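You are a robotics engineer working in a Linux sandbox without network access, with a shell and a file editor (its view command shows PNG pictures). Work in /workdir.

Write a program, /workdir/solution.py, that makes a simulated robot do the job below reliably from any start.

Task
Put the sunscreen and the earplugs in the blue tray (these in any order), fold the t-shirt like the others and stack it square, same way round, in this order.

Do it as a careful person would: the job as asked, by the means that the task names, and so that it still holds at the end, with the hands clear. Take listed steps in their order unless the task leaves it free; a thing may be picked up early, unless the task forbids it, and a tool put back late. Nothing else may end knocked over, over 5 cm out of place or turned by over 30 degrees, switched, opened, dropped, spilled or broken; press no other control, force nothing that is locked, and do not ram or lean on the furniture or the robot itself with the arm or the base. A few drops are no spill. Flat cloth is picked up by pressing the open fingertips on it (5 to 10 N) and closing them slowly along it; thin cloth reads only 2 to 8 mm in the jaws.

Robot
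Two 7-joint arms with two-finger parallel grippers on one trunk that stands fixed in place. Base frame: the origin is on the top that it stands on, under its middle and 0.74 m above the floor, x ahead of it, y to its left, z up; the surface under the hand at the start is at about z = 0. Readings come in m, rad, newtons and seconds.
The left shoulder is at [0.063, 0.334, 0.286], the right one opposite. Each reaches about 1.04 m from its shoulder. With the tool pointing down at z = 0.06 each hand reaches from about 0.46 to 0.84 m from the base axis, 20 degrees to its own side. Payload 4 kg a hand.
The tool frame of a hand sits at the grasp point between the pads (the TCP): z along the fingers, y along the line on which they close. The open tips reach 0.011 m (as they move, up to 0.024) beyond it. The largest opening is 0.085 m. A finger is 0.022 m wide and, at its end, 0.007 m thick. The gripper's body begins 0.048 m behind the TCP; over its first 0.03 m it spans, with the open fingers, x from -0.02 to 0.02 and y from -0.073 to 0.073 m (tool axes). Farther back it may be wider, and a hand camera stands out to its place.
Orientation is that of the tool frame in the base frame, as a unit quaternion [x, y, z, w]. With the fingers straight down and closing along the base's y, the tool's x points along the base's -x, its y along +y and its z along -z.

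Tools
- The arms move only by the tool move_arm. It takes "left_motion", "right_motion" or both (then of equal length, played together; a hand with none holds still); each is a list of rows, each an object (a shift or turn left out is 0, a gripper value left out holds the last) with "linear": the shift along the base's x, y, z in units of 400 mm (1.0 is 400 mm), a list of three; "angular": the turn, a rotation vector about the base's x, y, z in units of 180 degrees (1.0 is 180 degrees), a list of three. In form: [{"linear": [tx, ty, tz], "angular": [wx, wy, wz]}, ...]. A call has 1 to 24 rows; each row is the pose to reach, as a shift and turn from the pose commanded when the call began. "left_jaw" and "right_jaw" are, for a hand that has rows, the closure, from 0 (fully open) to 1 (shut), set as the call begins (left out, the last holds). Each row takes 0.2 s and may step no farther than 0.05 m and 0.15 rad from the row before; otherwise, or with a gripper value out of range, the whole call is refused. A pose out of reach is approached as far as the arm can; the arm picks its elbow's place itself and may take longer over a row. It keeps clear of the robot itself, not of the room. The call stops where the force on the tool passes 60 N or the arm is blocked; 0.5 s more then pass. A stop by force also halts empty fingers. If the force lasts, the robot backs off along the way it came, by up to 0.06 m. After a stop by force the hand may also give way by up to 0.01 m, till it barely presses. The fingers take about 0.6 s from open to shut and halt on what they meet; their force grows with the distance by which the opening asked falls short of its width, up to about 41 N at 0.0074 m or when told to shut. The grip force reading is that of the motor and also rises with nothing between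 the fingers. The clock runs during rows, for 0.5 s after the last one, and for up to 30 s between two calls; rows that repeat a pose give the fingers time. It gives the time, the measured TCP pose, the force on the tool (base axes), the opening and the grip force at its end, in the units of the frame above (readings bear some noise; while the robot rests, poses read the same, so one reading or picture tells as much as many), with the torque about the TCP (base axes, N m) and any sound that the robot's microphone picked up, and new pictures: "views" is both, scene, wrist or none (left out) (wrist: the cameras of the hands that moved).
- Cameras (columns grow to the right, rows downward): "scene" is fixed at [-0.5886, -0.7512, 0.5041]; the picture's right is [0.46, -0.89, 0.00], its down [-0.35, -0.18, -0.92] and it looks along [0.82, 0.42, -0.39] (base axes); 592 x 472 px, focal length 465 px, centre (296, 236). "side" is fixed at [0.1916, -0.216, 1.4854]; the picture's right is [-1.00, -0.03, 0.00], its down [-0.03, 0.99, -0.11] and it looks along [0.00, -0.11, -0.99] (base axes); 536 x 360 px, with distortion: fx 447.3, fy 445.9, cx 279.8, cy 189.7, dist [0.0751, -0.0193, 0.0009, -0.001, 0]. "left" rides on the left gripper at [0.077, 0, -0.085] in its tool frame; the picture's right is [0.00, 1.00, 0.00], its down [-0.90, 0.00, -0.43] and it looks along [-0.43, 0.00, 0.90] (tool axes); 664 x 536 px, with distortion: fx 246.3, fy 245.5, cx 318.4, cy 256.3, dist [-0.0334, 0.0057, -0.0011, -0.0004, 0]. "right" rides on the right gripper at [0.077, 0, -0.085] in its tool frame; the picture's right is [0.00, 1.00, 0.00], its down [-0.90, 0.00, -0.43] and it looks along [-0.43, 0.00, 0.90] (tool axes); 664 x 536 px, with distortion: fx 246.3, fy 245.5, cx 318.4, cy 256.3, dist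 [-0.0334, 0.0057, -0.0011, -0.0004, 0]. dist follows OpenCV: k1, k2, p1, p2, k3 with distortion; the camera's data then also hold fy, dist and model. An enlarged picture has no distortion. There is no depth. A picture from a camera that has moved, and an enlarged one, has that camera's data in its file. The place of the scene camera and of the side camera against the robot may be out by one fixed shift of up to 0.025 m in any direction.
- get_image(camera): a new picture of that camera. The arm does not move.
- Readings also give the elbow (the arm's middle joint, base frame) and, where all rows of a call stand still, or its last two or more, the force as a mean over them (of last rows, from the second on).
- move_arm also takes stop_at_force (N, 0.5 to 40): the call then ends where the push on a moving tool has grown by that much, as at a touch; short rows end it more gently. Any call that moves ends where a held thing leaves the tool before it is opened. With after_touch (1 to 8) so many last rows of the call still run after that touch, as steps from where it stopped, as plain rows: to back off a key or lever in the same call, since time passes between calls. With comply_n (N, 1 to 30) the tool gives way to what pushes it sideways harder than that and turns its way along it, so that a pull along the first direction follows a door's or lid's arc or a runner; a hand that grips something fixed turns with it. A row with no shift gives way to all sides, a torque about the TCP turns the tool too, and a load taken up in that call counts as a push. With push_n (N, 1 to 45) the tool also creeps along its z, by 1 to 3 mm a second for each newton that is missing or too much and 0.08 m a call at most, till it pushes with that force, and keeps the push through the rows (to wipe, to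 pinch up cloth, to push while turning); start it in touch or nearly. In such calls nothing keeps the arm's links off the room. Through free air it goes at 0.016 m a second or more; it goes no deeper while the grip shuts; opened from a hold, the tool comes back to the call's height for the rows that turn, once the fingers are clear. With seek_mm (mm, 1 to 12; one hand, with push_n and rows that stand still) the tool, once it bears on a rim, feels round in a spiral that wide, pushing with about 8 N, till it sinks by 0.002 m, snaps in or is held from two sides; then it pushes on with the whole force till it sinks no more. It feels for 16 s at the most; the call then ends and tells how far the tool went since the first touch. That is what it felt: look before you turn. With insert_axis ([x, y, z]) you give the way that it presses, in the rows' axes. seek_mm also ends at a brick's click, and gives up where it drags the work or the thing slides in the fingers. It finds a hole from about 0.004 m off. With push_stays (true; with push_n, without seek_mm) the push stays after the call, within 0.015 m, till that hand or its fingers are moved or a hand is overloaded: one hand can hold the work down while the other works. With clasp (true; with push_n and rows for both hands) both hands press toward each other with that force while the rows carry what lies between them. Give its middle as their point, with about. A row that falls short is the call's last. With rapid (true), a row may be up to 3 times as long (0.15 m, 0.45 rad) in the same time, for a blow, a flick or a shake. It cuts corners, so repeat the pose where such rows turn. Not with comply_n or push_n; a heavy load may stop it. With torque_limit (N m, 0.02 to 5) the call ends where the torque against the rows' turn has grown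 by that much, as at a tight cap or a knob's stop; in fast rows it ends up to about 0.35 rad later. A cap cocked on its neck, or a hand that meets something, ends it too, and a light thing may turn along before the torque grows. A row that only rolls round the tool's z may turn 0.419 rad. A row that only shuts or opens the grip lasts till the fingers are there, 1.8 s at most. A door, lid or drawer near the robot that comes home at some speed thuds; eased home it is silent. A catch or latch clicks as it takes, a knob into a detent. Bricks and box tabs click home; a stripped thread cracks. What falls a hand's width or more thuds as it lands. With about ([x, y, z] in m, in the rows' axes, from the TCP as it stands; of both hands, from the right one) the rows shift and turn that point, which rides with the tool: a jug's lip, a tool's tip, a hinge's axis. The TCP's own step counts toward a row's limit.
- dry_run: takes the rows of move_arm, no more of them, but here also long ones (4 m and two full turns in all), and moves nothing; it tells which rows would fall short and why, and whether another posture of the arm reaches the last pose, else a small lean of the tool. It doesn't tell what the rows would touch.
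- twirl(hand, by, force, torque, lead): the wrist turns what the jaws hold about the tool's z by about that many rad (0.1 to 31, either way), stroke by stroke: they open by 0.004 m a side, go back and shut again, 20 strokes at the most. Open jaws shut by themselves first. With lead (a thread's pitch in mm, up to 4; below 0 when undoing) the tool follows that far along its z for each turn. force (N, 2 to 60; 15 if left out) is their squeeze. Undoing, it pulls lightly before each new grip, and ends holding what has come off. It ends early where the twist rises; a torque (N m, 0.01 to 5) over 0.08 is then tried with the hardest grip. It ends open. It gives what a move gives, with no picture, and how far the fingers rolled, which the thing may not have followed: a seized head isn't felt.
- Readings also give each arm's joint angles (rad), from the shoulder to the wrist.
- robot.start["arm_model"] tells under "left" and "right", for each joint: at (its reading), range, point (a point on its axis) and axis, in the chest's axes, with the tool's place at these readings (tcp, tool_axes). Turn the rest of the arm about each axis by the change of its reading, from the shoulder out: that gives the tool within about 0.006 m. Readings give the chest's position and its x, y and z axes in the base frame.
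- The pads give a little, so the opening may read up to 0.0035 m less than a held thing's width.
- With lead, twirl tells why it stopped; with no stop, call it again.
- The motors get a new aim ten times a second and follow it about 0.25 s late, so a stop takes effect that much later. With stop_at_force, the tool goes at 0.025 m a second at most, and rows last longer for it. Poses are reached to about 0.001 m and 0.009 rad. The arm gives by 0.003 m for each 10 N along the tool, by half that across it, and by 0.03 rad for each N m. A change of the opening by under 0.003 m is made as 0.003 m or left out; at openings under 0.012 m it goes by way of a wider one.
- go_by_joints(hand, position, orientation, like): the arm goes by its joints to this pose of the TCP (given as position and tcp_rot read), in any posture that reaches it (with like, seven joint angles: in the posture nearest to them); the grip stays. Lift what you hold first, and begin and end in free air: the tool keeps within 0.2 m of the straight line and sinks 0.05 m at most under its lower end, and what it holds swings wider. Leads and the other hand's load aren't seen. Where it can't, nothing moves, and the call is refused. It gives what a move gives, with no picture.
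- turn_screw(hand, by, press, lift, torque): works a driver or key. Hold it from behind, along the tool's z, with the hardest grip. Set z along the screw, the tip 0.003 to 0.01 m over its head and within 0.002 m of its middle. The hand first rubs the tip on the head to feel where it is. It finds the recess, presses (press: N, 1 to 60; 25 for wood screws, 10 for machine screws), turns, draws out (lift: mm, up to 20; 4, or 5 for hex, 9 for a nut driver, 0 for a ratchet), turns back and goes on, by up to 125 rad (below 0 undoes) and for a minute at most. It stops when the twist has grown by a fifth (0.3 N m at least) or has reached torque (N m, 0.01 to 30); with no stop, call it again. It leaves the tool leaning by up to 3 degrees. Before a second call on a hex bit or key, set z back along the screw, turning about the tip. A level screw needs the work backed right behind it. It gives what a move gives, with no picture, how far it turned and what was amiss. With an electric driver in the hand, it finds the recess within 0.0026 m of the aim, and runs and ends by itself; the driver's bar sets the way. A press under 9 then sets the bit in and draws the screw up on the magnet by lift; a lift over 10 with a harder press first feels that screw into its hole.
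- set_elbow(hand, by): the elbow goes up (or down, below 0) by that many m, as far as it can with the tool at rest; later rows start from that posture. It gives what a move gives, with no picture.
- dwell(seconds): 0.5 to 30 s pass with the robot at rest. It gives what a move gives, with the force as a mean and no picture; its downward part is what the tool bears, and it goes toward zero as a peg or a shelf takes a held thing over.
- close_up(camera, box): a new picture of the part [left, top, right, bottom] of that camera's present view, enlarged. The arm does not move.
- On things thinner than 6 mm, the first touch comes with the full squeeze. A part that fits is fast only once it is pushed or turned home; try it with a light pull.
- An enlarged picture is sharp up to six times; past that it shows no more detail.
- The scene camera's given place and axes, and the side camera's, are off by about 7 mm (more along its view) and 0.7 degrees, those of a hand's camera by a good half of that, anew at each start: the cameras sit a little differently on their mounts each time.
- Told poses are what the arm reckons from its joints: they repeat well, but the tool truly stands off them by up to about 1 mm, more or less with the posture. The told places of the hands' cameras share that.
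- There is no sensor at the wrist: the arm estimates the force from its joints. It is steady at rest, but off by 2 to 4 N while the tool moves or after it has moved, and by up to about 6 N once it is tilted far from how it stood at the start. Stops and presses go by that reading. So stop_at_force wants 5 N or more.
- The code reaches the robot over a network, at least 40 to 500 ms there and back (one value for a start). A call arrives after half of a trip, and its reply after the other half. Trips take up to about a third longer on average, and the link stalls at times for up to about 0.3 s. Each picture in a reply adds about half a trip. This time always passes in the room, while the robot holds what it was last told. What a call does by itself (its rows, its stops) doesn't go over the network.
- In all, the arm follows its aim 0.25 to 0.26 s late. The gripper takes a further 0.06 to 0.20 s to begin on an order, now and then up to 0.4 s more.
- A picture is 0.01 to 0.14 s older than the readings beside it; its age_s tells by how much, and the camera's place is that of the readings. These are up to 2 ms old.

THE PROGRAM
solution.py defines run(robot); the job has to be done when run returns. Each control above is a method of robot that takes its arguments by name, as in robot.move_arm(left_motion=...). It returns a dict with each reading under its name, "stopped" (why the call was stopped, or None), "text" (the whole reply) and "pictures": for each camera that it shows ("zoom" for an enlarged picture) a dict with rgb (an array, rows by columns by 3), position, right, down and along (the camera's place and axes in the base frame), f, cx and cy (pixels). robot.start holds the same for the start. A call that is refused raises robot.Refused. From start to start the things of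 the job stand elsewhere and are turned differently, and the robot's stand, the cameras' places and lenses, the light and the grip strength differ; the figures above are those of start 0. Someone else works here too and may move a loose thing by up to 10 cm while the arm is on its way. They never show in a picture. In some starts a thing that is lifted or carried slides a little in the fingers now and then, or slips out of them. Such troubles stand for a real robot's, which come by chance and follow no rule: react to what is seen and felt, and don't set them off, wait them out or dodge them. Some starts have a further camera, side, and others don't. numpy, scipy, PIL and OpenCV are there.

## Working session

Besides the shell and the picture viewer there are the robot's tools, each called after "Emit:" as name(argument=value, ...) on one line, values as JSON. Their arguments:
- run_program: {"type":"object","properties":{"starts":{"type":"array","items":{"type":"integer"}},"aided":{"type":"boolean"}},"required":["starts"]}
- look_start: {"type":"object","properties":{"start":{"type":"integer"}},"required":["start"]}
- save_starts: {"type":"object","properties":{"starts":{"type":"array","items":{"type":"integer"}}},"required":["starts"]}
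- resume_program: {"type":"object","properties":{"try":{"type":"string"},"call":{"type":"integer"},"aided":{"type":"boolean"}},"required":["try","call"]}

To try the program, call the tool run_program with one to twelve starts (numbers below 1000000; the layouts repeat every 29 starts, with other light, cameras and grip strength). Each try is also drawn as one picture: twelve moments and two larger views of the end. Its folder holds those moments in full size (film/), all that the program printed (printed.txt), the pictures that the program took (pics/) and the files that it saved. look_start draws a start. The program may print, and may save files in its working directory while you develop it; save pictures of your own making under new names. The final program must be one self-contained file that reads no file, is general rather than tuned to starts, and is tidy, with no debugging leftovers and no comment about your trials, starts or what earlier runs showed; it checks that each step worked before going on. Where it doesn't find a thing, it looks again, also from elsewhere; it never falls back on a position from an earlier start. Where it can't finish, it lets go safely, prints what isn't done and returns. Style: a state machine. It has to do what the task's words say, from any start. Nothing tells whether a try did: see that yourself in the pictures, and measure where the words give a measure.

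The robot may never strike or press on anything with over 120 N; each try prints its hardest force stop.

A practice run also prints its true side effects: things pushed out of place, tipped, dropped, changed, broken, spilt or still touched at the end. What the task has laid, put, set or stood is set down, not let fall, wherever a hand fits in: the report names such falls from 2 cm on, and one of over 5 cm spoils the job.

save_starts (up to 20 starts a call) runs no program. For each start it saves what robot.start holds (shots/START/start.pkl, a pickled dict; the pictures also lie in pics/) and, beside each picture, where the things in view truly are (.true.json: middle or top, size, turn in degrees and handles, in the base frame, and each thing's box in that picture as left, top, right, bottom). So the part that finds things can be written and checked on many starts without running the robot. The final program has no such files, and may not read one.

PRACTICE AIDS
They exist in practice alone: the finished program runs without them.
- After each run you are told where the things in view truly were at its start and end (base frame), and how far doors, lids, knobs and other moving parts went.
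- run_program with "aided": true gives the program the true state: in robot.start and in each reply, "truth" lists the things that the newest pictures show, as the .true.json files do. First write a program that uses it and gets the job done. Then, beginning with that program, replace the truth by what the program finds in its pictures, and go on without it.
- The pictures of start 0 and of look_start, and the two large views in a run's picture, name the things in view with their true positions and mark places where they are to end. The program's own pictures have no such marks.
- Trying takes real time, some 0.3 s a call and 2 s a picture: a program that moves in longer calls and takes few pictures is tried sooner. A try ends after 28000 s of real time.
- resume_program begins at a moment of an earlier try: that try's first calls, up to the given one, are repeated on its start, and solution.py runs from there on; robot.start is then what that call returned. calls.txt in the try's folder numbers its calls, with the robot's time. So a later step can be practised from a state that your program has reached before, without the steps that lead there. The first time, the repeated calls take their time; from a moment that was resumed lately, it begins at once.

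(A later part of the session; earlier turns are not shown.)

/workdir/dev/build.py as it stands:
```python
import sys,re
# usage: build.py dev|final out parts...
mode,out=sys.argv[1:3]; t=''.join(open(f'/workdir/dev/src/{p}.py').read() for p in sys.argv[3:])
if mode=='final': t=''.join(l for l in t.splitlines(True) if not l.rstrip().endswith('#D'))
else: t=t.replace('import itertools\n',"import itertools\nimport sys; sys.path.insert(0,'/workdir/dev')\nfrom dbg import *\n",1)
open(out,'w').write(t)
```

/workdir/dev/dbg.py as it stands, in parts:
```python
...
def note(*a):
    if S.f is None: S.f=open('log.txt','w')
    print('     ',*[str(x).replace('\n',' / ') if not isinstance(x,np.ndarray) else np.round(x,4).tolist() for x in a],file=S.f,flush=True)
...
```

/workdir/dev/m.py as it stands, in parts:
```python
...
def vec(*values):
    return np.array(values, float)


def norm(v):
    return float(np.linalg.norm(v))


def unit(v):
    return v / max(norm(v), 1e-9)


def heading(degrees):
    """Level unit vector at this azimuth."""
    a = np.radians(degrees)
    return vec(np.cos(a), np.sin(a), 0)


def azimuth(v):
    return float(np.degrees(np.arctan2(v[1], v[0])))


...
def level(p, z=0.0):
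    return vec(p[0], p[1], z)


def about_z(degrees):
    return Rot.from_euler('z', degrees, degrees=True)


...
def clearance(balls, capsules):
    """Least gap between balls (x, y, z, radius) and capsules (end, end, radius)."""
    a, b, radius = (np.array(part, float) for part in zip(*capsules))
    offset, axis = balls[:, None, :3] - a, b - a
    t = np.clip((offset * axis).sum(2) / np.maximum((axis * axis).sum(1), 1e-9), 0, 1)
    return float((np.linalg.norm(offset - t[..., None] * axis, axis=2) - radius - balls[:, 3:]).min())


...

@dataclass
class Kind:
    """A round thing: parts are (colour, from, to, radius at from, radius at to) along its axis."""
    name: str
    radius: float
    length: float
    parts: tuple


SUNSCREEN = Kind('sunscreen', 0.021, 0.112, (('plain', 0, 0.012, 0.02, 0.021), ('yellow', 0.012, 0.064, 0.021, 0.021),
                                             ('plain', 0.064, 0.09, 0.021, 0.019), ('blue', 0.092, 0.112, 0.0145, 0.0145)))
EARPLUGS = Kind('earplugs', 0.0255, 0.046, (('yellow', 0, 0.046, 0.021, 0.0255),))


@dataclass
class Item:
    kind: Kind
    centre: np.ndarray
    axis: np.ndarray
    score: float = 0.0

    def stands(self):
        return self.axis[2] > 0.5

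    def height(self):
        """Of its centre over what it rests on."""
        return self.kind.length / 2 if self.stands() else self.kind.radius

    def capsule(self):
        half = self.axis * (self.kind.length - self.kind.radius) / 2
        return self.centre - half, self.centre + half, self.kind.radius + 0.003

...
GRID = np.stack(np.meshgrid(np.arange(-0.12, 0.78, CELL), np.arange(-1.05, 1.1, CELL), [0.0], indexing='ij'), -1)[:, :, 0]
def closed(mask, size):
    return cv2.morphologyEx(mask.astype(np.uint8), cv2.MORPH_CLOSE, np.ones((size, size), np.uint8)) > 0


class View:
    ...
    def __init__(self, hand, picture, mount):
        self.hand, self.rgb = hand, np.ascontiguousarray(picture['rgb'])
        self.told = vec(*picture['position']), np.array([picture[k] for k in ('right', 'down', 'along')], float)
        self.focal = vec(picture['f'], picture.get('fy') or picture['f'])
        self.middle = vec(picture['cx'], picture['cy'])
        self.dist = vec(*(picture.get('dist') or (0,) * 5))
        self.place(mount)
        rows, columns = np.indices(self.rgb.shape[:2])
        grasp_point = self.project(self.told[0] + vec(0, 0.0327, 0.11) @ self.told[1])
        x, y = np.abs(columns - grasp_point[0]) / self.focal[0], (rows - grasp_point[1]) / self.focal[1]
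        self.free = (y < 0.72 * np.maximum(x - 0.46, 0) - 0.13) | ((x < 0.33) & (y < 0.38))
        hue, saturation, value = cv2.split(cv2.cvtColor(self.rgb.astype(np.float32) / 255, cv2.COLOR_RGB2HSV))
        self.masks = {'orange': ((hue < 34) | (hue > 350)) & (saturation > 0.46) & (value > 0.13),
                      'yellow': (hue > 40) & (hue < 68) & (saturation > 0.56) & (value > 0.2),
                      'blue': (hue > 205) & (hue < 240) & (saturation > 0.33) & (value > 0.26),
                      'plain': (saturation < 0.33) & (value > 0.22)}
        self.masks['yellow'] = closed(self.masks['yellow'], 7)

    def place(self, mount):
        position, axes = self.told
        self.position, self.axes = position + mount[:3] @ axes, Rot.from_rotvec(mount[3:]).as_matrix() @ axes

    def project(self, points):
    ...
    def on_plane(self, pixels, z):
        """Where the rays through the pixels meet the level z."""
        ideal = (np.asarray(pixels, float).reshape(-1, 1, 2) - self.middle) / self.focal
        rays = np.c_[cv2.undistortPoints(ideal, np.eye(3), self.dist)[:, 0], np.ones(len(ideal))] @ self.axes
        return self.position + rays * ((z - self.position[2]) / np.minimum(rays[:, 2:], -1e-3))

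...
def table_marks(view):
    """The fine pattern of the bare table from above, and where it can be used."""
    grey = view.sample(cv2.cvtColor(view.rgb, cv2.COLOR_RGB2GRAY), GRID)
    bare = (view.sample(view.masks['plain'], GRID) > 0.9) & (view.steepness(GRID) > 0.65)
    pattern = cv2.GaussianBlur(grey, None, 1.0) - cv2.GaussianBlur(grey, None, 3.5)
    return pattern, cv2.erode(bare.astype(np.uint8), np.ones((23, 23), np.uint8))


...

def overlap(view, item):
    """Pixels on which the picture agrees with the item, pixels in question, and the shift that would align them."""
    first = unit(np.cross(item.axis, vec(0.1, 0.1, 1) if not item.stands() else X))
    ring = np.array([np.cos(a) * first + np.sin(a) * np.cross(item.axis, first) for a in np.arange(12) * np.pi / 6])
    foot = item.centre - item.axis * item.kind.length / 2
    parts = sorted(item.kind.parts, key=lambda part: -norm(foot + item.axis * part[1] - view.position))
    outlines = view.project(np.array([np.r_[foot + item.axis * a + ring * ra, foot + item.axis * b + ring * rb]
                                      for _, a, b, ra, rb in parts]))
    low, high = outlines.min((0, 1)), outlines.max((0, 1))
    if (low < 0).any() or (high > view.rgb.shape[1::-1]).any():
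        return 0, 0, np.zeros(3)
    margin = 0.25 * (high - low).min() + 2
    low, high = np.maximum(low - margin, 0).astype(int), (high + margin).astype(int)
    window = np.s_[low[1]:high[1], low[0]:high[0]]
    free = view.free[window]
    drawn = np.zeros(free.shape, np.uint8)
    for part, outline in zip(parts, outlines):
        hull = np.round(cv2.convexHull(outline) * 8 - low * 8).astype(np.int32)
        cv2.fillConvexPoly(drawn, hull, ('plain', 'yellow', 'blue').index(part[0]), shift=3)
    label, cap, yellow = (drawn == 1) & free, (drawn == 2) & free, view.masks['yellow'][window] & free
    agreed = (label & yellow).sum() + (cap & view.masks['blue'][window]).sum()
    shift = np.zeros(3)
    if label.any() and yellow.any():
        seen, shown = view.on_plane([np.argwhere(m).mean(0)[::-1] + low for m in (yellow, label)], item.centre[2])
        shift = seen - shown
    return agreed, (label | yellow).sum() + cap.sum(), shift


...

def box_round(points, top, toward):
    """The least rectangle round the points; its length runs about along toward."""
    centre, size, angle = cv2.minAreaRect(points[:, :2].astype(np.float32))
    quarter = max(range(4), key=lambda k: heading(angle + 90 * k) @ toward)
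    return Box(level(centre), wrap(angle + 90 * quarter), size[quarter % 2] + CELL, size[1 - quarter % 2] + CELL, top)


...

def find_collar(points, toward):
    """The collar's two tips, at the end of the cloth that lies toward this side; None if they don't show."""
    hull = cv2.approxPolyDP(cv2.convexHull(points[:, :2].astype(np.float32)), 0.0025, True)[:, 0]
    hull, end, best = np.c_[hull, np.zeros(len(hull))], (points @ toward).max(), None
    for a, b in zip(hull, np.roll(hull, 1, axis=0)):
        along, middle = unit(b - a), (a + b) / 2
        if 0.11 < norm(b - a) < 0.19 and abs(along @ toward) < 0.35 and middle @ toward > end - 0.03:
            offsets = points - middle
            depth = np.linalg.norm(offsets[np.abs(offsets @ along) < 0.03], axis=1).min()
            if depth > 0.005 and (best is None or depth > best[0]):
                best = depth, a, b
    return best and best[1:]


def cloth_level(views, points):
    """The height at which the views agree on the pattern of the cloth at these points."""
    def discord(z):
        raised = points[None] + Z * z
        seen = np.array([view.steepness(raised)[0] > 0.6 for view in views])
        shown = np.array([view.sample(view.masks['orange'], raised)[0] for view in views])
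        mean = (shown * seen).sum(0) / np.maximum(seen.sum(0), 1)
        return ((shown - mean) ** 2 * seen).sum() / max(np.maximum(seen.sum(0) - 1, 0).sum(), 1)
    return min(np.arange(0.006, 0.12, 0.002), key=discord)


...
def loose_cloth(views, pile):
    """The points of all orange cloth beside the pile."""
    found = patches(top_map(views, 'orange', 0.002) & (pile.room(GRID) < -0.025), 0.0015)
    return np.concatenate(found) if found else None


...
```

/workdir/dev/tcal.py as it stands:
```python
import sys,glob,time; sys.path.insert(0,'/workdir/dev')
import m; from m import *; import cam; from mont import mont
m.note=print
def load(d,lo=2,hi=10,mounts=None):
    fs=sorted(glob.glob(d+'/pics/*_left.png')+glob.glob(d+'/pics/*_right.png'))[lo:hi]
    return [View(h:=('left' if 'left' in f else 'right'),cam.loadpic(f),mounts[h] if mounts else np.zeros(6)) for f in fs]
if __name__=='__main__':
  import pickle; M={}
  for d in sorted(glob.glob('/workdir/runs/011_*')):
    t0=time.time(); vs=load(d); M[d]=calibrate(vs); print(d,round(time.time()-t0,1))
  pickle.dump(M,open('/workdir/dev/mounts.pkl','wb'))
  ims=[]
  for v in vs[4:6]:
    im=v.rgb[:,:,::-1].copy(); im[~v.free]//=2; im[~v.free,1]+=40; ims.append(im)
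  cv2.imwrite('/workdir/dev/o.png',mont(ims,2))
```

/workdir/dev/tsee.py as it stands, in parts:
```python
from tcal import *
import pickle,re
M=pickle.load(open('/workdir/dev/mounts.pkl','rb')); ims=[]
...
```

View /workdir/dev/o.png

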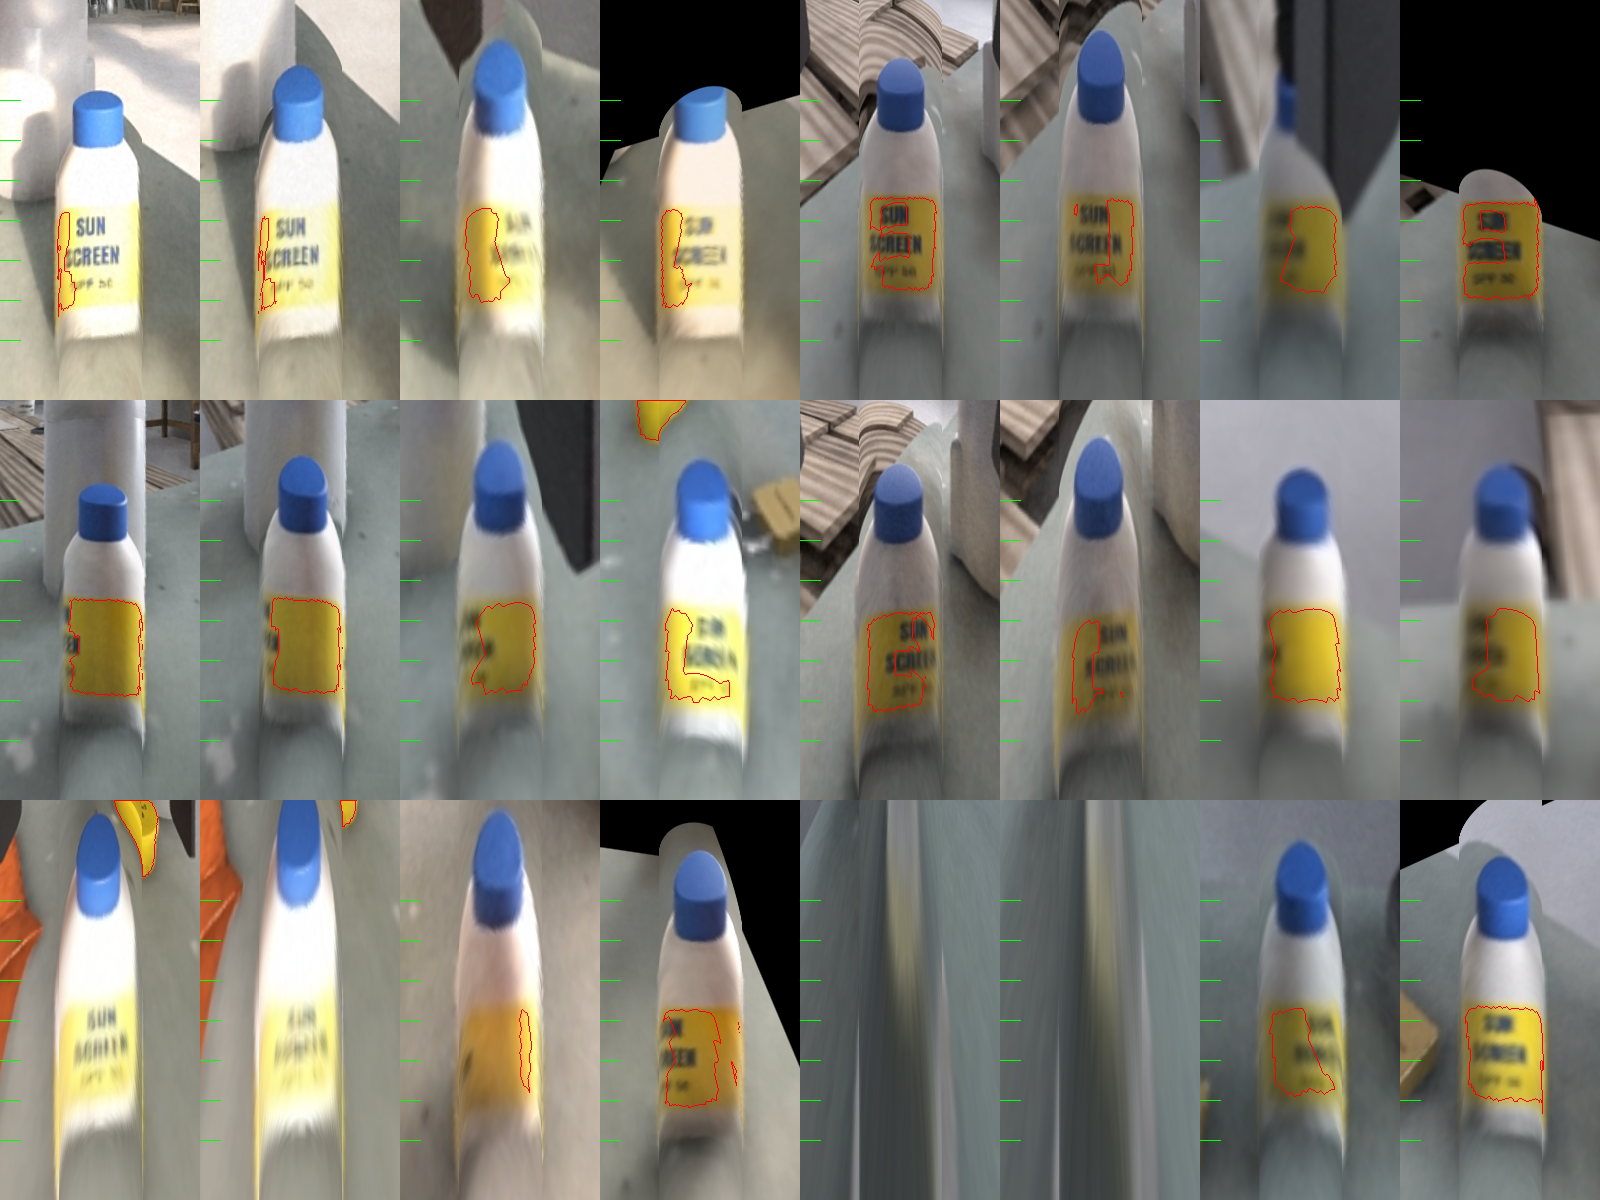

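```bash
cd /workdir/dev; python - <<'E'
t=open('src/b_see.py').read()
i=t.index("SUNSCREEN = Kind"); j=t.index("@dataclass\nclass Item")
t=t[:i]+"""SUNSCREEN = Kind('sunscreen', 0.021, 0.112, (('white', 0, 0.016, 0.02, 0.02), ('label', 0.016, 0.066, 0.02, 0.02),
                                             ('white', 0.066, 0.088, 0.02, 0.018), ('cap', 0.092, 0.112, 0.0125, 0.0125)))
EARPLUGS = Kind('earplugs', 0.0255, 0.046, (('yellow', 0, 0.046, 0.021, 0.025),))


"""+t[j:]
i=t.index("        self.masks = {"); j=t.index("    def place(self")
t=t[:i]+"""        warm = (hue < 70) & (value > 0.18)
        blue = (hue > 200) & (hue < 240) & (saturation > 0.33) & (value > 0.24)
        _, spots, stats, _ = cv2.connectedComponentsWithStats(blue.astype(np.uint8))
        self.masks = {'orange': ((hue < 33) | (hue > 350)) & (saturation > 0.46) & (value > 0.13),
                      'yellow': closed(warm & ((hue > 37) & (saturation > 0.6) | (hue > 48) & (saturation > 0.4)), 5),
                      'label': closed(warm & ((hue > 33) & (saturation > 0.52) | (hue > 44) & (saturation > 0.28)), 7),
                      'white': (saturation < 0.33) & (value > 0.22),
                      'blue': blue,
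                      'cap': blue & (stats[spots, cv2.CC_STAT_AREA] < 2000)}

"""+t[j:]
t=t.replace("view.masks['plain']","view.masks['white']")
i=t.index("def overlap("); j=t.index("def box_round")
t=t[:i]+'''def silhouettes(view, item):
    """The picture's window round the item and, in it, where each of its colours should show; None if out of view."""
    first = unit(np.cross(item.axis, X if item.stands() else Z))
    angles = np.arange(12)[:, None] * np.pi / 6
    ring = np.cos(angles) * first + np.sin(angles) * np.cross(item.axis, first)
    foot = item.centre - item.axis * item.kind.length / 2
    parts = sorted(item.kind.parts, key=lambda part: -norm(foot + item.axis * (part[1] + part[2]) / 2 - view.position))
    outlines = view.project(np.array([np.r_[foot + item.axis * a + ring * ra, foot + item.axis * b + ring * rb]
                                      for _, a, b, ra, rb in parts]))
    low, high = outlines.min((0, 1)), outlines.max((0, 1))
    if (low < 0).any() or (high > view.rgb.shape[1::-1]).any():
        return None
    margin = 0.25 * (high - low).min() + 2
    low, high = np.maximum(low - margin, 0).astype(int), (high + margin).astype(int)
    window = np.s_[low[1]:high[1], low[0]:high[0]]
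    drawn, colours = np.zeros(view.free[window].shape, np.uint8), sorted({part[0] for part in parts})
    for part, outline in zip(parts, outlines):
        hull = np.round((cv2.convexHull(outline) - low) * 8).astype(np.int32)
        cv2.fillConvexPoly(drawn, hull, colours.index(part[0]) + 1, shift=3)
    return window, {colour: (drawn == k + 1) & view.free[window] for k, colour in enumerate(colours)}


def rated(item, views):
    """The item, scored from 0 to 1 by how well each of its colours suits the views."""
    counts = {part[0]: vec(8, 30) for part in item.kind.parts}
    for view in views:
        window, shapes = silhouettes(view, item) or (None, {})
        for colour, shape in shapes.items():
            stray = view.masks[colour][window] & view.free[window] & (colour != 'white')
            agreed = shape & view.masks['blue' if colour == 'cap' else colour][window]
            counts[colour] += agreed.sum(), (shape | stray).sum()
    item.score = float(np.prod([a / b for a, b in counts.values()]) ** (1 / len(counts)))
    return item


def guesses(kind, view):
    """The item laid over each spot of its colours in the picture, standing and lying."""
    for colour, a, b, _, _ in kind.parts:
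        if colour == 'white':
            continue
        _, _, stats, centres = cv2.connectedComponentsWithStats((view.masks[colour] & view.free).astype(np.uint8))
        for pixel in centres[1:][stats[1:, cv2.CC_STAT_AREA] > 30]:
            for axis in [Z] + [heading(turn) for turn in range(0, 360, 20 if kind.length > 0.08 else 60)]:
                item = Item(kind, np.zeros(3), axis)
                offset = axis * (a + b - kind.length) / 2
                item.centre = view.on_plane(pixel, item.height() + offset[2])[0] - offset
                if GRID[0, 0, 0] < item.centre[0] < GRID[-1, 0, 0] and abs(item.centre[1]) < GRID[0, -1, 1]:
                    yield item


def refined(item, views):
    for step in (0.004, 0.002, 0.001):
        moves = [(s * step * d, 0) for s in (1, -1) for d in (X, Y, Z)[:2 + (len(views) > 1)]]
        moves += [] if item.stands() else [(0, 1500 * step), (0, -1500 * step)]
        for _ in range(8):
            near = [Item(item.kind, item.centre + shift, about_z(turn).apply(item.axis)) for shift, turn in moves]
            better = max((rated(each, views) for each in near if -0.001 < each.centre[2] - each.height() < 0.04),
                         key=lambda each: each.score)
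            if better.score <= item.score + 0.002:
                break
            item = better
    return item


def find_item(kind, views, beside=None):
    """The pose of the item that suits the views best, away from the one beside; None if none suits."""
    found = [rated(item, views) for view in views for item in guesses(kind, view)
             if beside is None or clearance(np.r_[item.centre, 0][None], [beside.capsule()]) > 0.012]
    found.sort(key=lambda item: -item.score)
    best = [refined(item, views) for stands in (True, False) for item in [i for i in found if i.stands() == stands][:2]]
    note('item', kind.name, [(np.round(i.centre, 3).tolist(), i.stands() or round(azimuth(i.axis)), round(i.score, 2)) for i in best])  #D
    return max((item for item in best if item.score > 0.6), key=lambda item: item.score + 0.04 * item.stands(), default=None)


'''+t[j:]
i=t.index("def find_collar("); j=t.index("def cloth_level")
t=t[:i]+'''def corners_of(points, tolerance):
    """The sides of the points' convex outline, as pairs of corners."""
    hull = cv2.approxPolyDP(cv2.convexHull(points[:, :2].astype(np.float32)), tolerance, True)[:, 0]
    return [(level(a), level(b)) for a, b in zip(hull, np.roll(hull, 1, axis=0))]


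def find_collar(points, toward):
    """Midway between the collar's tips, at the end of the cloth that lies toward this side; None if they don't show."""
    found = []
    for a, b in corners_of(points, 0.0025):
        along, middle = unit(b - a), (a + b) / 2
        if 0.11 < norm(b - a) < 0.19 and abs(along @ toward) < 0.3 and middle @ toward > (points @ toward).max() - 0.03:
            offsets = points - middle
            if np.linalg.norm(offsets[np.abs(offsets @ along) < 0.03], axis=1).min() > 0.005:
                found.append(middle)
    return min(found, key=lambda middle: abs(np.cross(toward, middle - points.mean(0))[2]), default=None)


'''+t[j:]
i=t.index("@dataclass\nclass Shirt")
t=t[:i]+'''@dataclass
class Shirt:
    """A spread shirt: its right hem corner, the middle of its collar's tips, its own axes and all its points."""
    corner: np.ndarray
    collar: np.ndarray
    across: np.ndarray
    hemward: np.ndarray
    points: np.ndarray

    def inside_edge(self, station, outward, inset):
        """The point at inset from the cloth's edge that lies outward of the station."""
        offsets = self.points - station
        return station + outward * ((offsets[np.abs(offsets @ self.across) < 0.008] @ outward).max() - inset)


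def find_shirt(views, pile):
    """The shirt as it lies with its hem away from the robot; None if it doesn't show so."""
    points = loose_cloth(views, pile)
    if points is None:
        return None
    ends = max(corners_of(points, 0.025), key=lambda e: abs(e[0][1] - e[1][1]) + 2 * min(e[0][0], e[1][0]))
    right, left = sorted(ends, key=lambda p: p[1])
    across = unit(left - right)
    hemward = np.cross(across, Z)
    corner = points[np.argmax(points @ (hemward - across) - 9 * ((points - right) @ hemward < -0.03))]
    collar = find_collar(points, -hemward)
    if collar is None or not 0.38 < norm(left - right) < 0.58:
        return None
    return Shirt(corner, collar, across, hemward, points)
'''
open('src/b_see.py','w').write(t)
E
python build.py dev m.py a_base b_see c_plan; sed -i 's/^import pickle,re/import pickle,re\nm.note=lambda *a:None/' tsee.py; python tsee.py; cat > tit.py <<'E'
from tcal import *
import pickle
m.note=lambda *a: None
M=pickle.load(open('/workdir/dev/mounts.pkl','rb'))
for d in sorted(M):
    vs=load(d,10,40,mounts=M[d]); tr=eval([l for l in open(d+'/log.txt') if "{'" in l][0]); out=[]
    for v in vs:
        s=find_item(SUNSCREEN,[v]); e=find_item(EARPLUGS,[v],s); o=''
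        for it in (s,e):
            if it is None: o+='- '; continue
            dd=it.centre-tr[it.kind.name]
            o+=(f'{dd[0]*1000:.0f},{dd[1]*1000:.0f}' if norm(dd)<0.03 else f'@{it.centre[0]:.3f},{it.centre[1]:.3f}')+f'{"" if it.stands() else "L"}({it.score:.2f}) '
        out.append(o)
    print(d[-7:],'| '.join(out))
E
python tit.py
```

```text
0 sun [0.0, -0.0, 1.0] 0.87 True | ear [1.0, -0.0, 0.0] 0.92 True | tray [ 2. -1.] 0.0 0.222 0.172 | pile [ 3. -3.] 1.5 0.361 0.294 0.036 | hem [3. 2.] col [  1. -20.] -1.7 1.4 4.9
10 sun [-2.0, 2.0, 0.0] 0.88 True | ear [-0.0, 2.0, 0.0] 0.89 True | tray [-0.  3.] 0.0 0.222 0.168 | pile [-4. -7.] 4.2 0.354 0.282 0.036 | hem [ 4. -3.] col [  5. -19.] -2.9 1.2 4.6
11 sun [-1.0, 1.0, 0.0] 0.91 True | ear [-1.0, 1.0, -1.0] 0.95 True | tray [-1.  1.] -0.7 0.225 0.175 | pile [-2. -3.] 5.2 0.359 0.291 0.036 | hem [ 2. -4.] col [  2. -21.] -2.1 1.1 5.0
14 sun [-0.0, 2.0, 0.0] 0.89 True | ear [-2.0, 1.0, -1.0] 0.90 True | tray [-0.  1.] 0.0 0.222 0.168 | pile [ 4. -3.] 0.0 0.354 0.280 0.036 | hem [ 1. -1.] col [  3. -20.] -1.8 1.0 4.5
18 sun [-0.0, -1.0, -0.0] 0.86 True | ear [0.0, -1.0, 0.0] 0.80 True | tray [ 1. -2.] 0.0 0.220 0.166 | pile [ 4. -8.] -8.7 0.359 0.284 0.036 | hem [-1. -0.] col [  1. -21.] -1.9 2.7 4.6
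2 sun [-0.0, 1.0, 1.0] 0.92 True | ear [-1.0, 2.0, 0.0] 0.93 True | tray [-0.  5.] 0.0 0.222 0.172 | pile [1. 3.] 9.5 0.358 0.281 0.036 | hem [ 6. -3.] col [  3. -21.] -2.1 2.0 4.5
20 sun [1.0, 1.0, 1.0] 0.91 True | ear [2.0, 4.0, 1.0] 0.76 True | tray [2. 3.] 0.0 0.222 0.172 | pile [ 7. -0.] -1.8 0.360 0.281 0.036 | hem [2. 0.] col [  4. -20.] -1.5 1.7 4.0
23 sun [2.0, -0.0, 1.0] 0.86 True | ear [-0.0, -1.0, -1.0] 0.85 True | tray [-1.  1.] 0.0 0.220 0.168 | pile [  2. -11.] 11.4 0.355 0.283 0.036 | hem [ 0. -2.] col [  1. -19.] -2.2 1.4 4.2
25 sun [3.0, -1.0, 0.0] 0.78 True | ear [3.0, -0.0, 0.0] 0.84 True | tray [ 3. -1.] 0.8 0.224 0.174 | pile [3. 4.] 5.4 0.365 0.295 0.034 | hem [3. 1.] col [  4. -18.] -1.2 1.1 4.8
3 sun [-0.0, 1.0, 0.0] 0.85 True | ear [-1.0, 2.0, -1.0] 0.90 True | tray [-0.  3.] 0.0 0.222 0.172 | pile [ 6. -2.] 6.0 0.356 0.281 0.036 | hem [ 2. -2.] col [  4. -20.] -1.9 1.8 4.0
6 sun [-1.0, -0.0, 1.0] 0.86 True | ear [-1.0, 0.0, 0.0] 0.86 True | tray [-0.  1.] 0.0 0.222 0.168 | pile [ 0. -9.] 2.8 0.360 0.283 0.036 | hem [ 2. -2.] col [  2. -21.] -2.2 1.5 4.5
8 sun [1.0, 2.0, 1.0] 0.85 True | ear [-1.0, 2.0, 0.0] 0.94 True | tray [-1. -0.] 0.0 0.220 0.174 | pile [ 1. -4.] -2.7 0.359 0.293 0.036 | hem [ 4. -2.] col [  2. -20.] -2.8 1.3 4.0
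_start0 1,1(0.72) 0,-2(0.89) | 2,0(0.68) - | - - | - - | @0.385,-0.755(0.84) 0,1(0.91) | - 0,-1(0.93) | - -0,-2(0.94) | - - | @0.385,-0.756(0.83) @0.499,-0.730(0.89) 
start10 -1,2(0.91) - | -1,2(0.92) - | - - | - - | @0.383,-0.352(0.86) 0,1(0.86) | - -1,1(0.96) | - -1,0(0.95) | - - | @0.383,-0.353(0.86) @0.494,-0.328(0.94) 
start11 -1,2(0.91) -1,2(0.96) | -2,3(0.92) 1,3L(0.92) | - -3,2(0.75) | @0.384,-0.754(0.87) -1,0(0.92) | - -1,3(0.95) | - -1,3(0.96) | @0.371,-0.764L(0.61) @0.209,-0.775(0.73) | @0.385,-0.752(0.85) @0.209,-0.775(0.93) 
start14 0,-3(0.90) - | 0,-3(0.91) - | - @0.343,0.057(0.62) | - @0.431,-0.314(0.61) | @0.384,-0.355(0.85) -4,4(0.85) | - -0,2(0.93) | - 0,2(0.94) | - - | @0.384,-0.355(0.86) @0.495,-0.329(0.94) 
start18 1,0(0.80) 0,-2(0.94) | 1,1(0.75) -0,-1(0.95) | - - | @0.384,-0.357(0.79) - | @0.392,-0.369(0.90) 0,-1(0.95) | - 1,1(0.96) | @0.379,-0.357(0.88) - | @0.382,-0.357(0.83) - 
_start2 - 4,-0L(0.78) | - - | @0.403,-0.456(0.63) - | @0.381,-0.452(0.85) -1,3(0.93) | - -1,3(0.96) | - -2,2(0.97) | - - | @0.381,-0.451(0.86) @0.493,-0.427(0.94) 
start20 1,2(0.86) 0,2(0.96) | 1,1(0.87) 1,1(0.92) | @0.371,-0.353L(0.62) - | @0.385,-0.352(0.87) 0,2(0.91) | - 1,3(0.94) | - 1,2(0.97) | - - | @0.386,-0.353(0.88) @0.499,-0.328(0.89) 
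start23 -2,-1(0.89) - | -1,-1(0.90) - | - @0.412,0.001(0.61) | - @0.413,-0.415(0.60) | @0.384,-0.356(0.84) 1,-0(0.89) | @0.386,-0.359(0.94) -1,-1(0.93) | - -0,-2(0.95) | - - | @0.383,-0.355(0.86) @0.494,-0.330(0.93) 
start25 1,-3(0.81) 1,-3(0.94) | 1,-3(0.84) 1,-2(0.94) | @0.327,-0.785L(0.61) - | @0.335,-0.805(0.76) 5,-0(0.91) | - 2,-2(0.95) | - 1,-2(0.96) | - - | @0.336,-0.805(0.82) @0.447,-0.781(0.94) 
_start3 -1,2(0.72) -1,1(0.97) | -1,2(0.79) -1,1(0.97) | - - | @0.384,-0.354(0.79) - | - -2,-1(0.94) | - -2,0(0.93) | - - | - - | @0.384,-0.355(0.78) @0.497,-0.330(0.93) 
_start6 -2,-2(0.89) - | -2,-1(0.92) - | - @0.382,0.047(0.63) | - @0.420,-0.404(0.64) | @0.383,-0.455(0.87) - | - -2,-1(0.88) | - -2,-1(0.95) | - - | @0.382,-0.454(0.87) @0.494,-0.430(0.93) 
_start8 0,-1(0.91) - | 0,-2(0.91) - | - -6,-4(0.92) | - -3,4(0.96) | @0.333,-0.703(0.85) 0,3(0.92) | @0.331,-0.702(0.68) 0,4(0.95) | - 0,5(0.96) | - - | @0.333,-0.704(0.87) @0.444,-0.678(0.90) 
```

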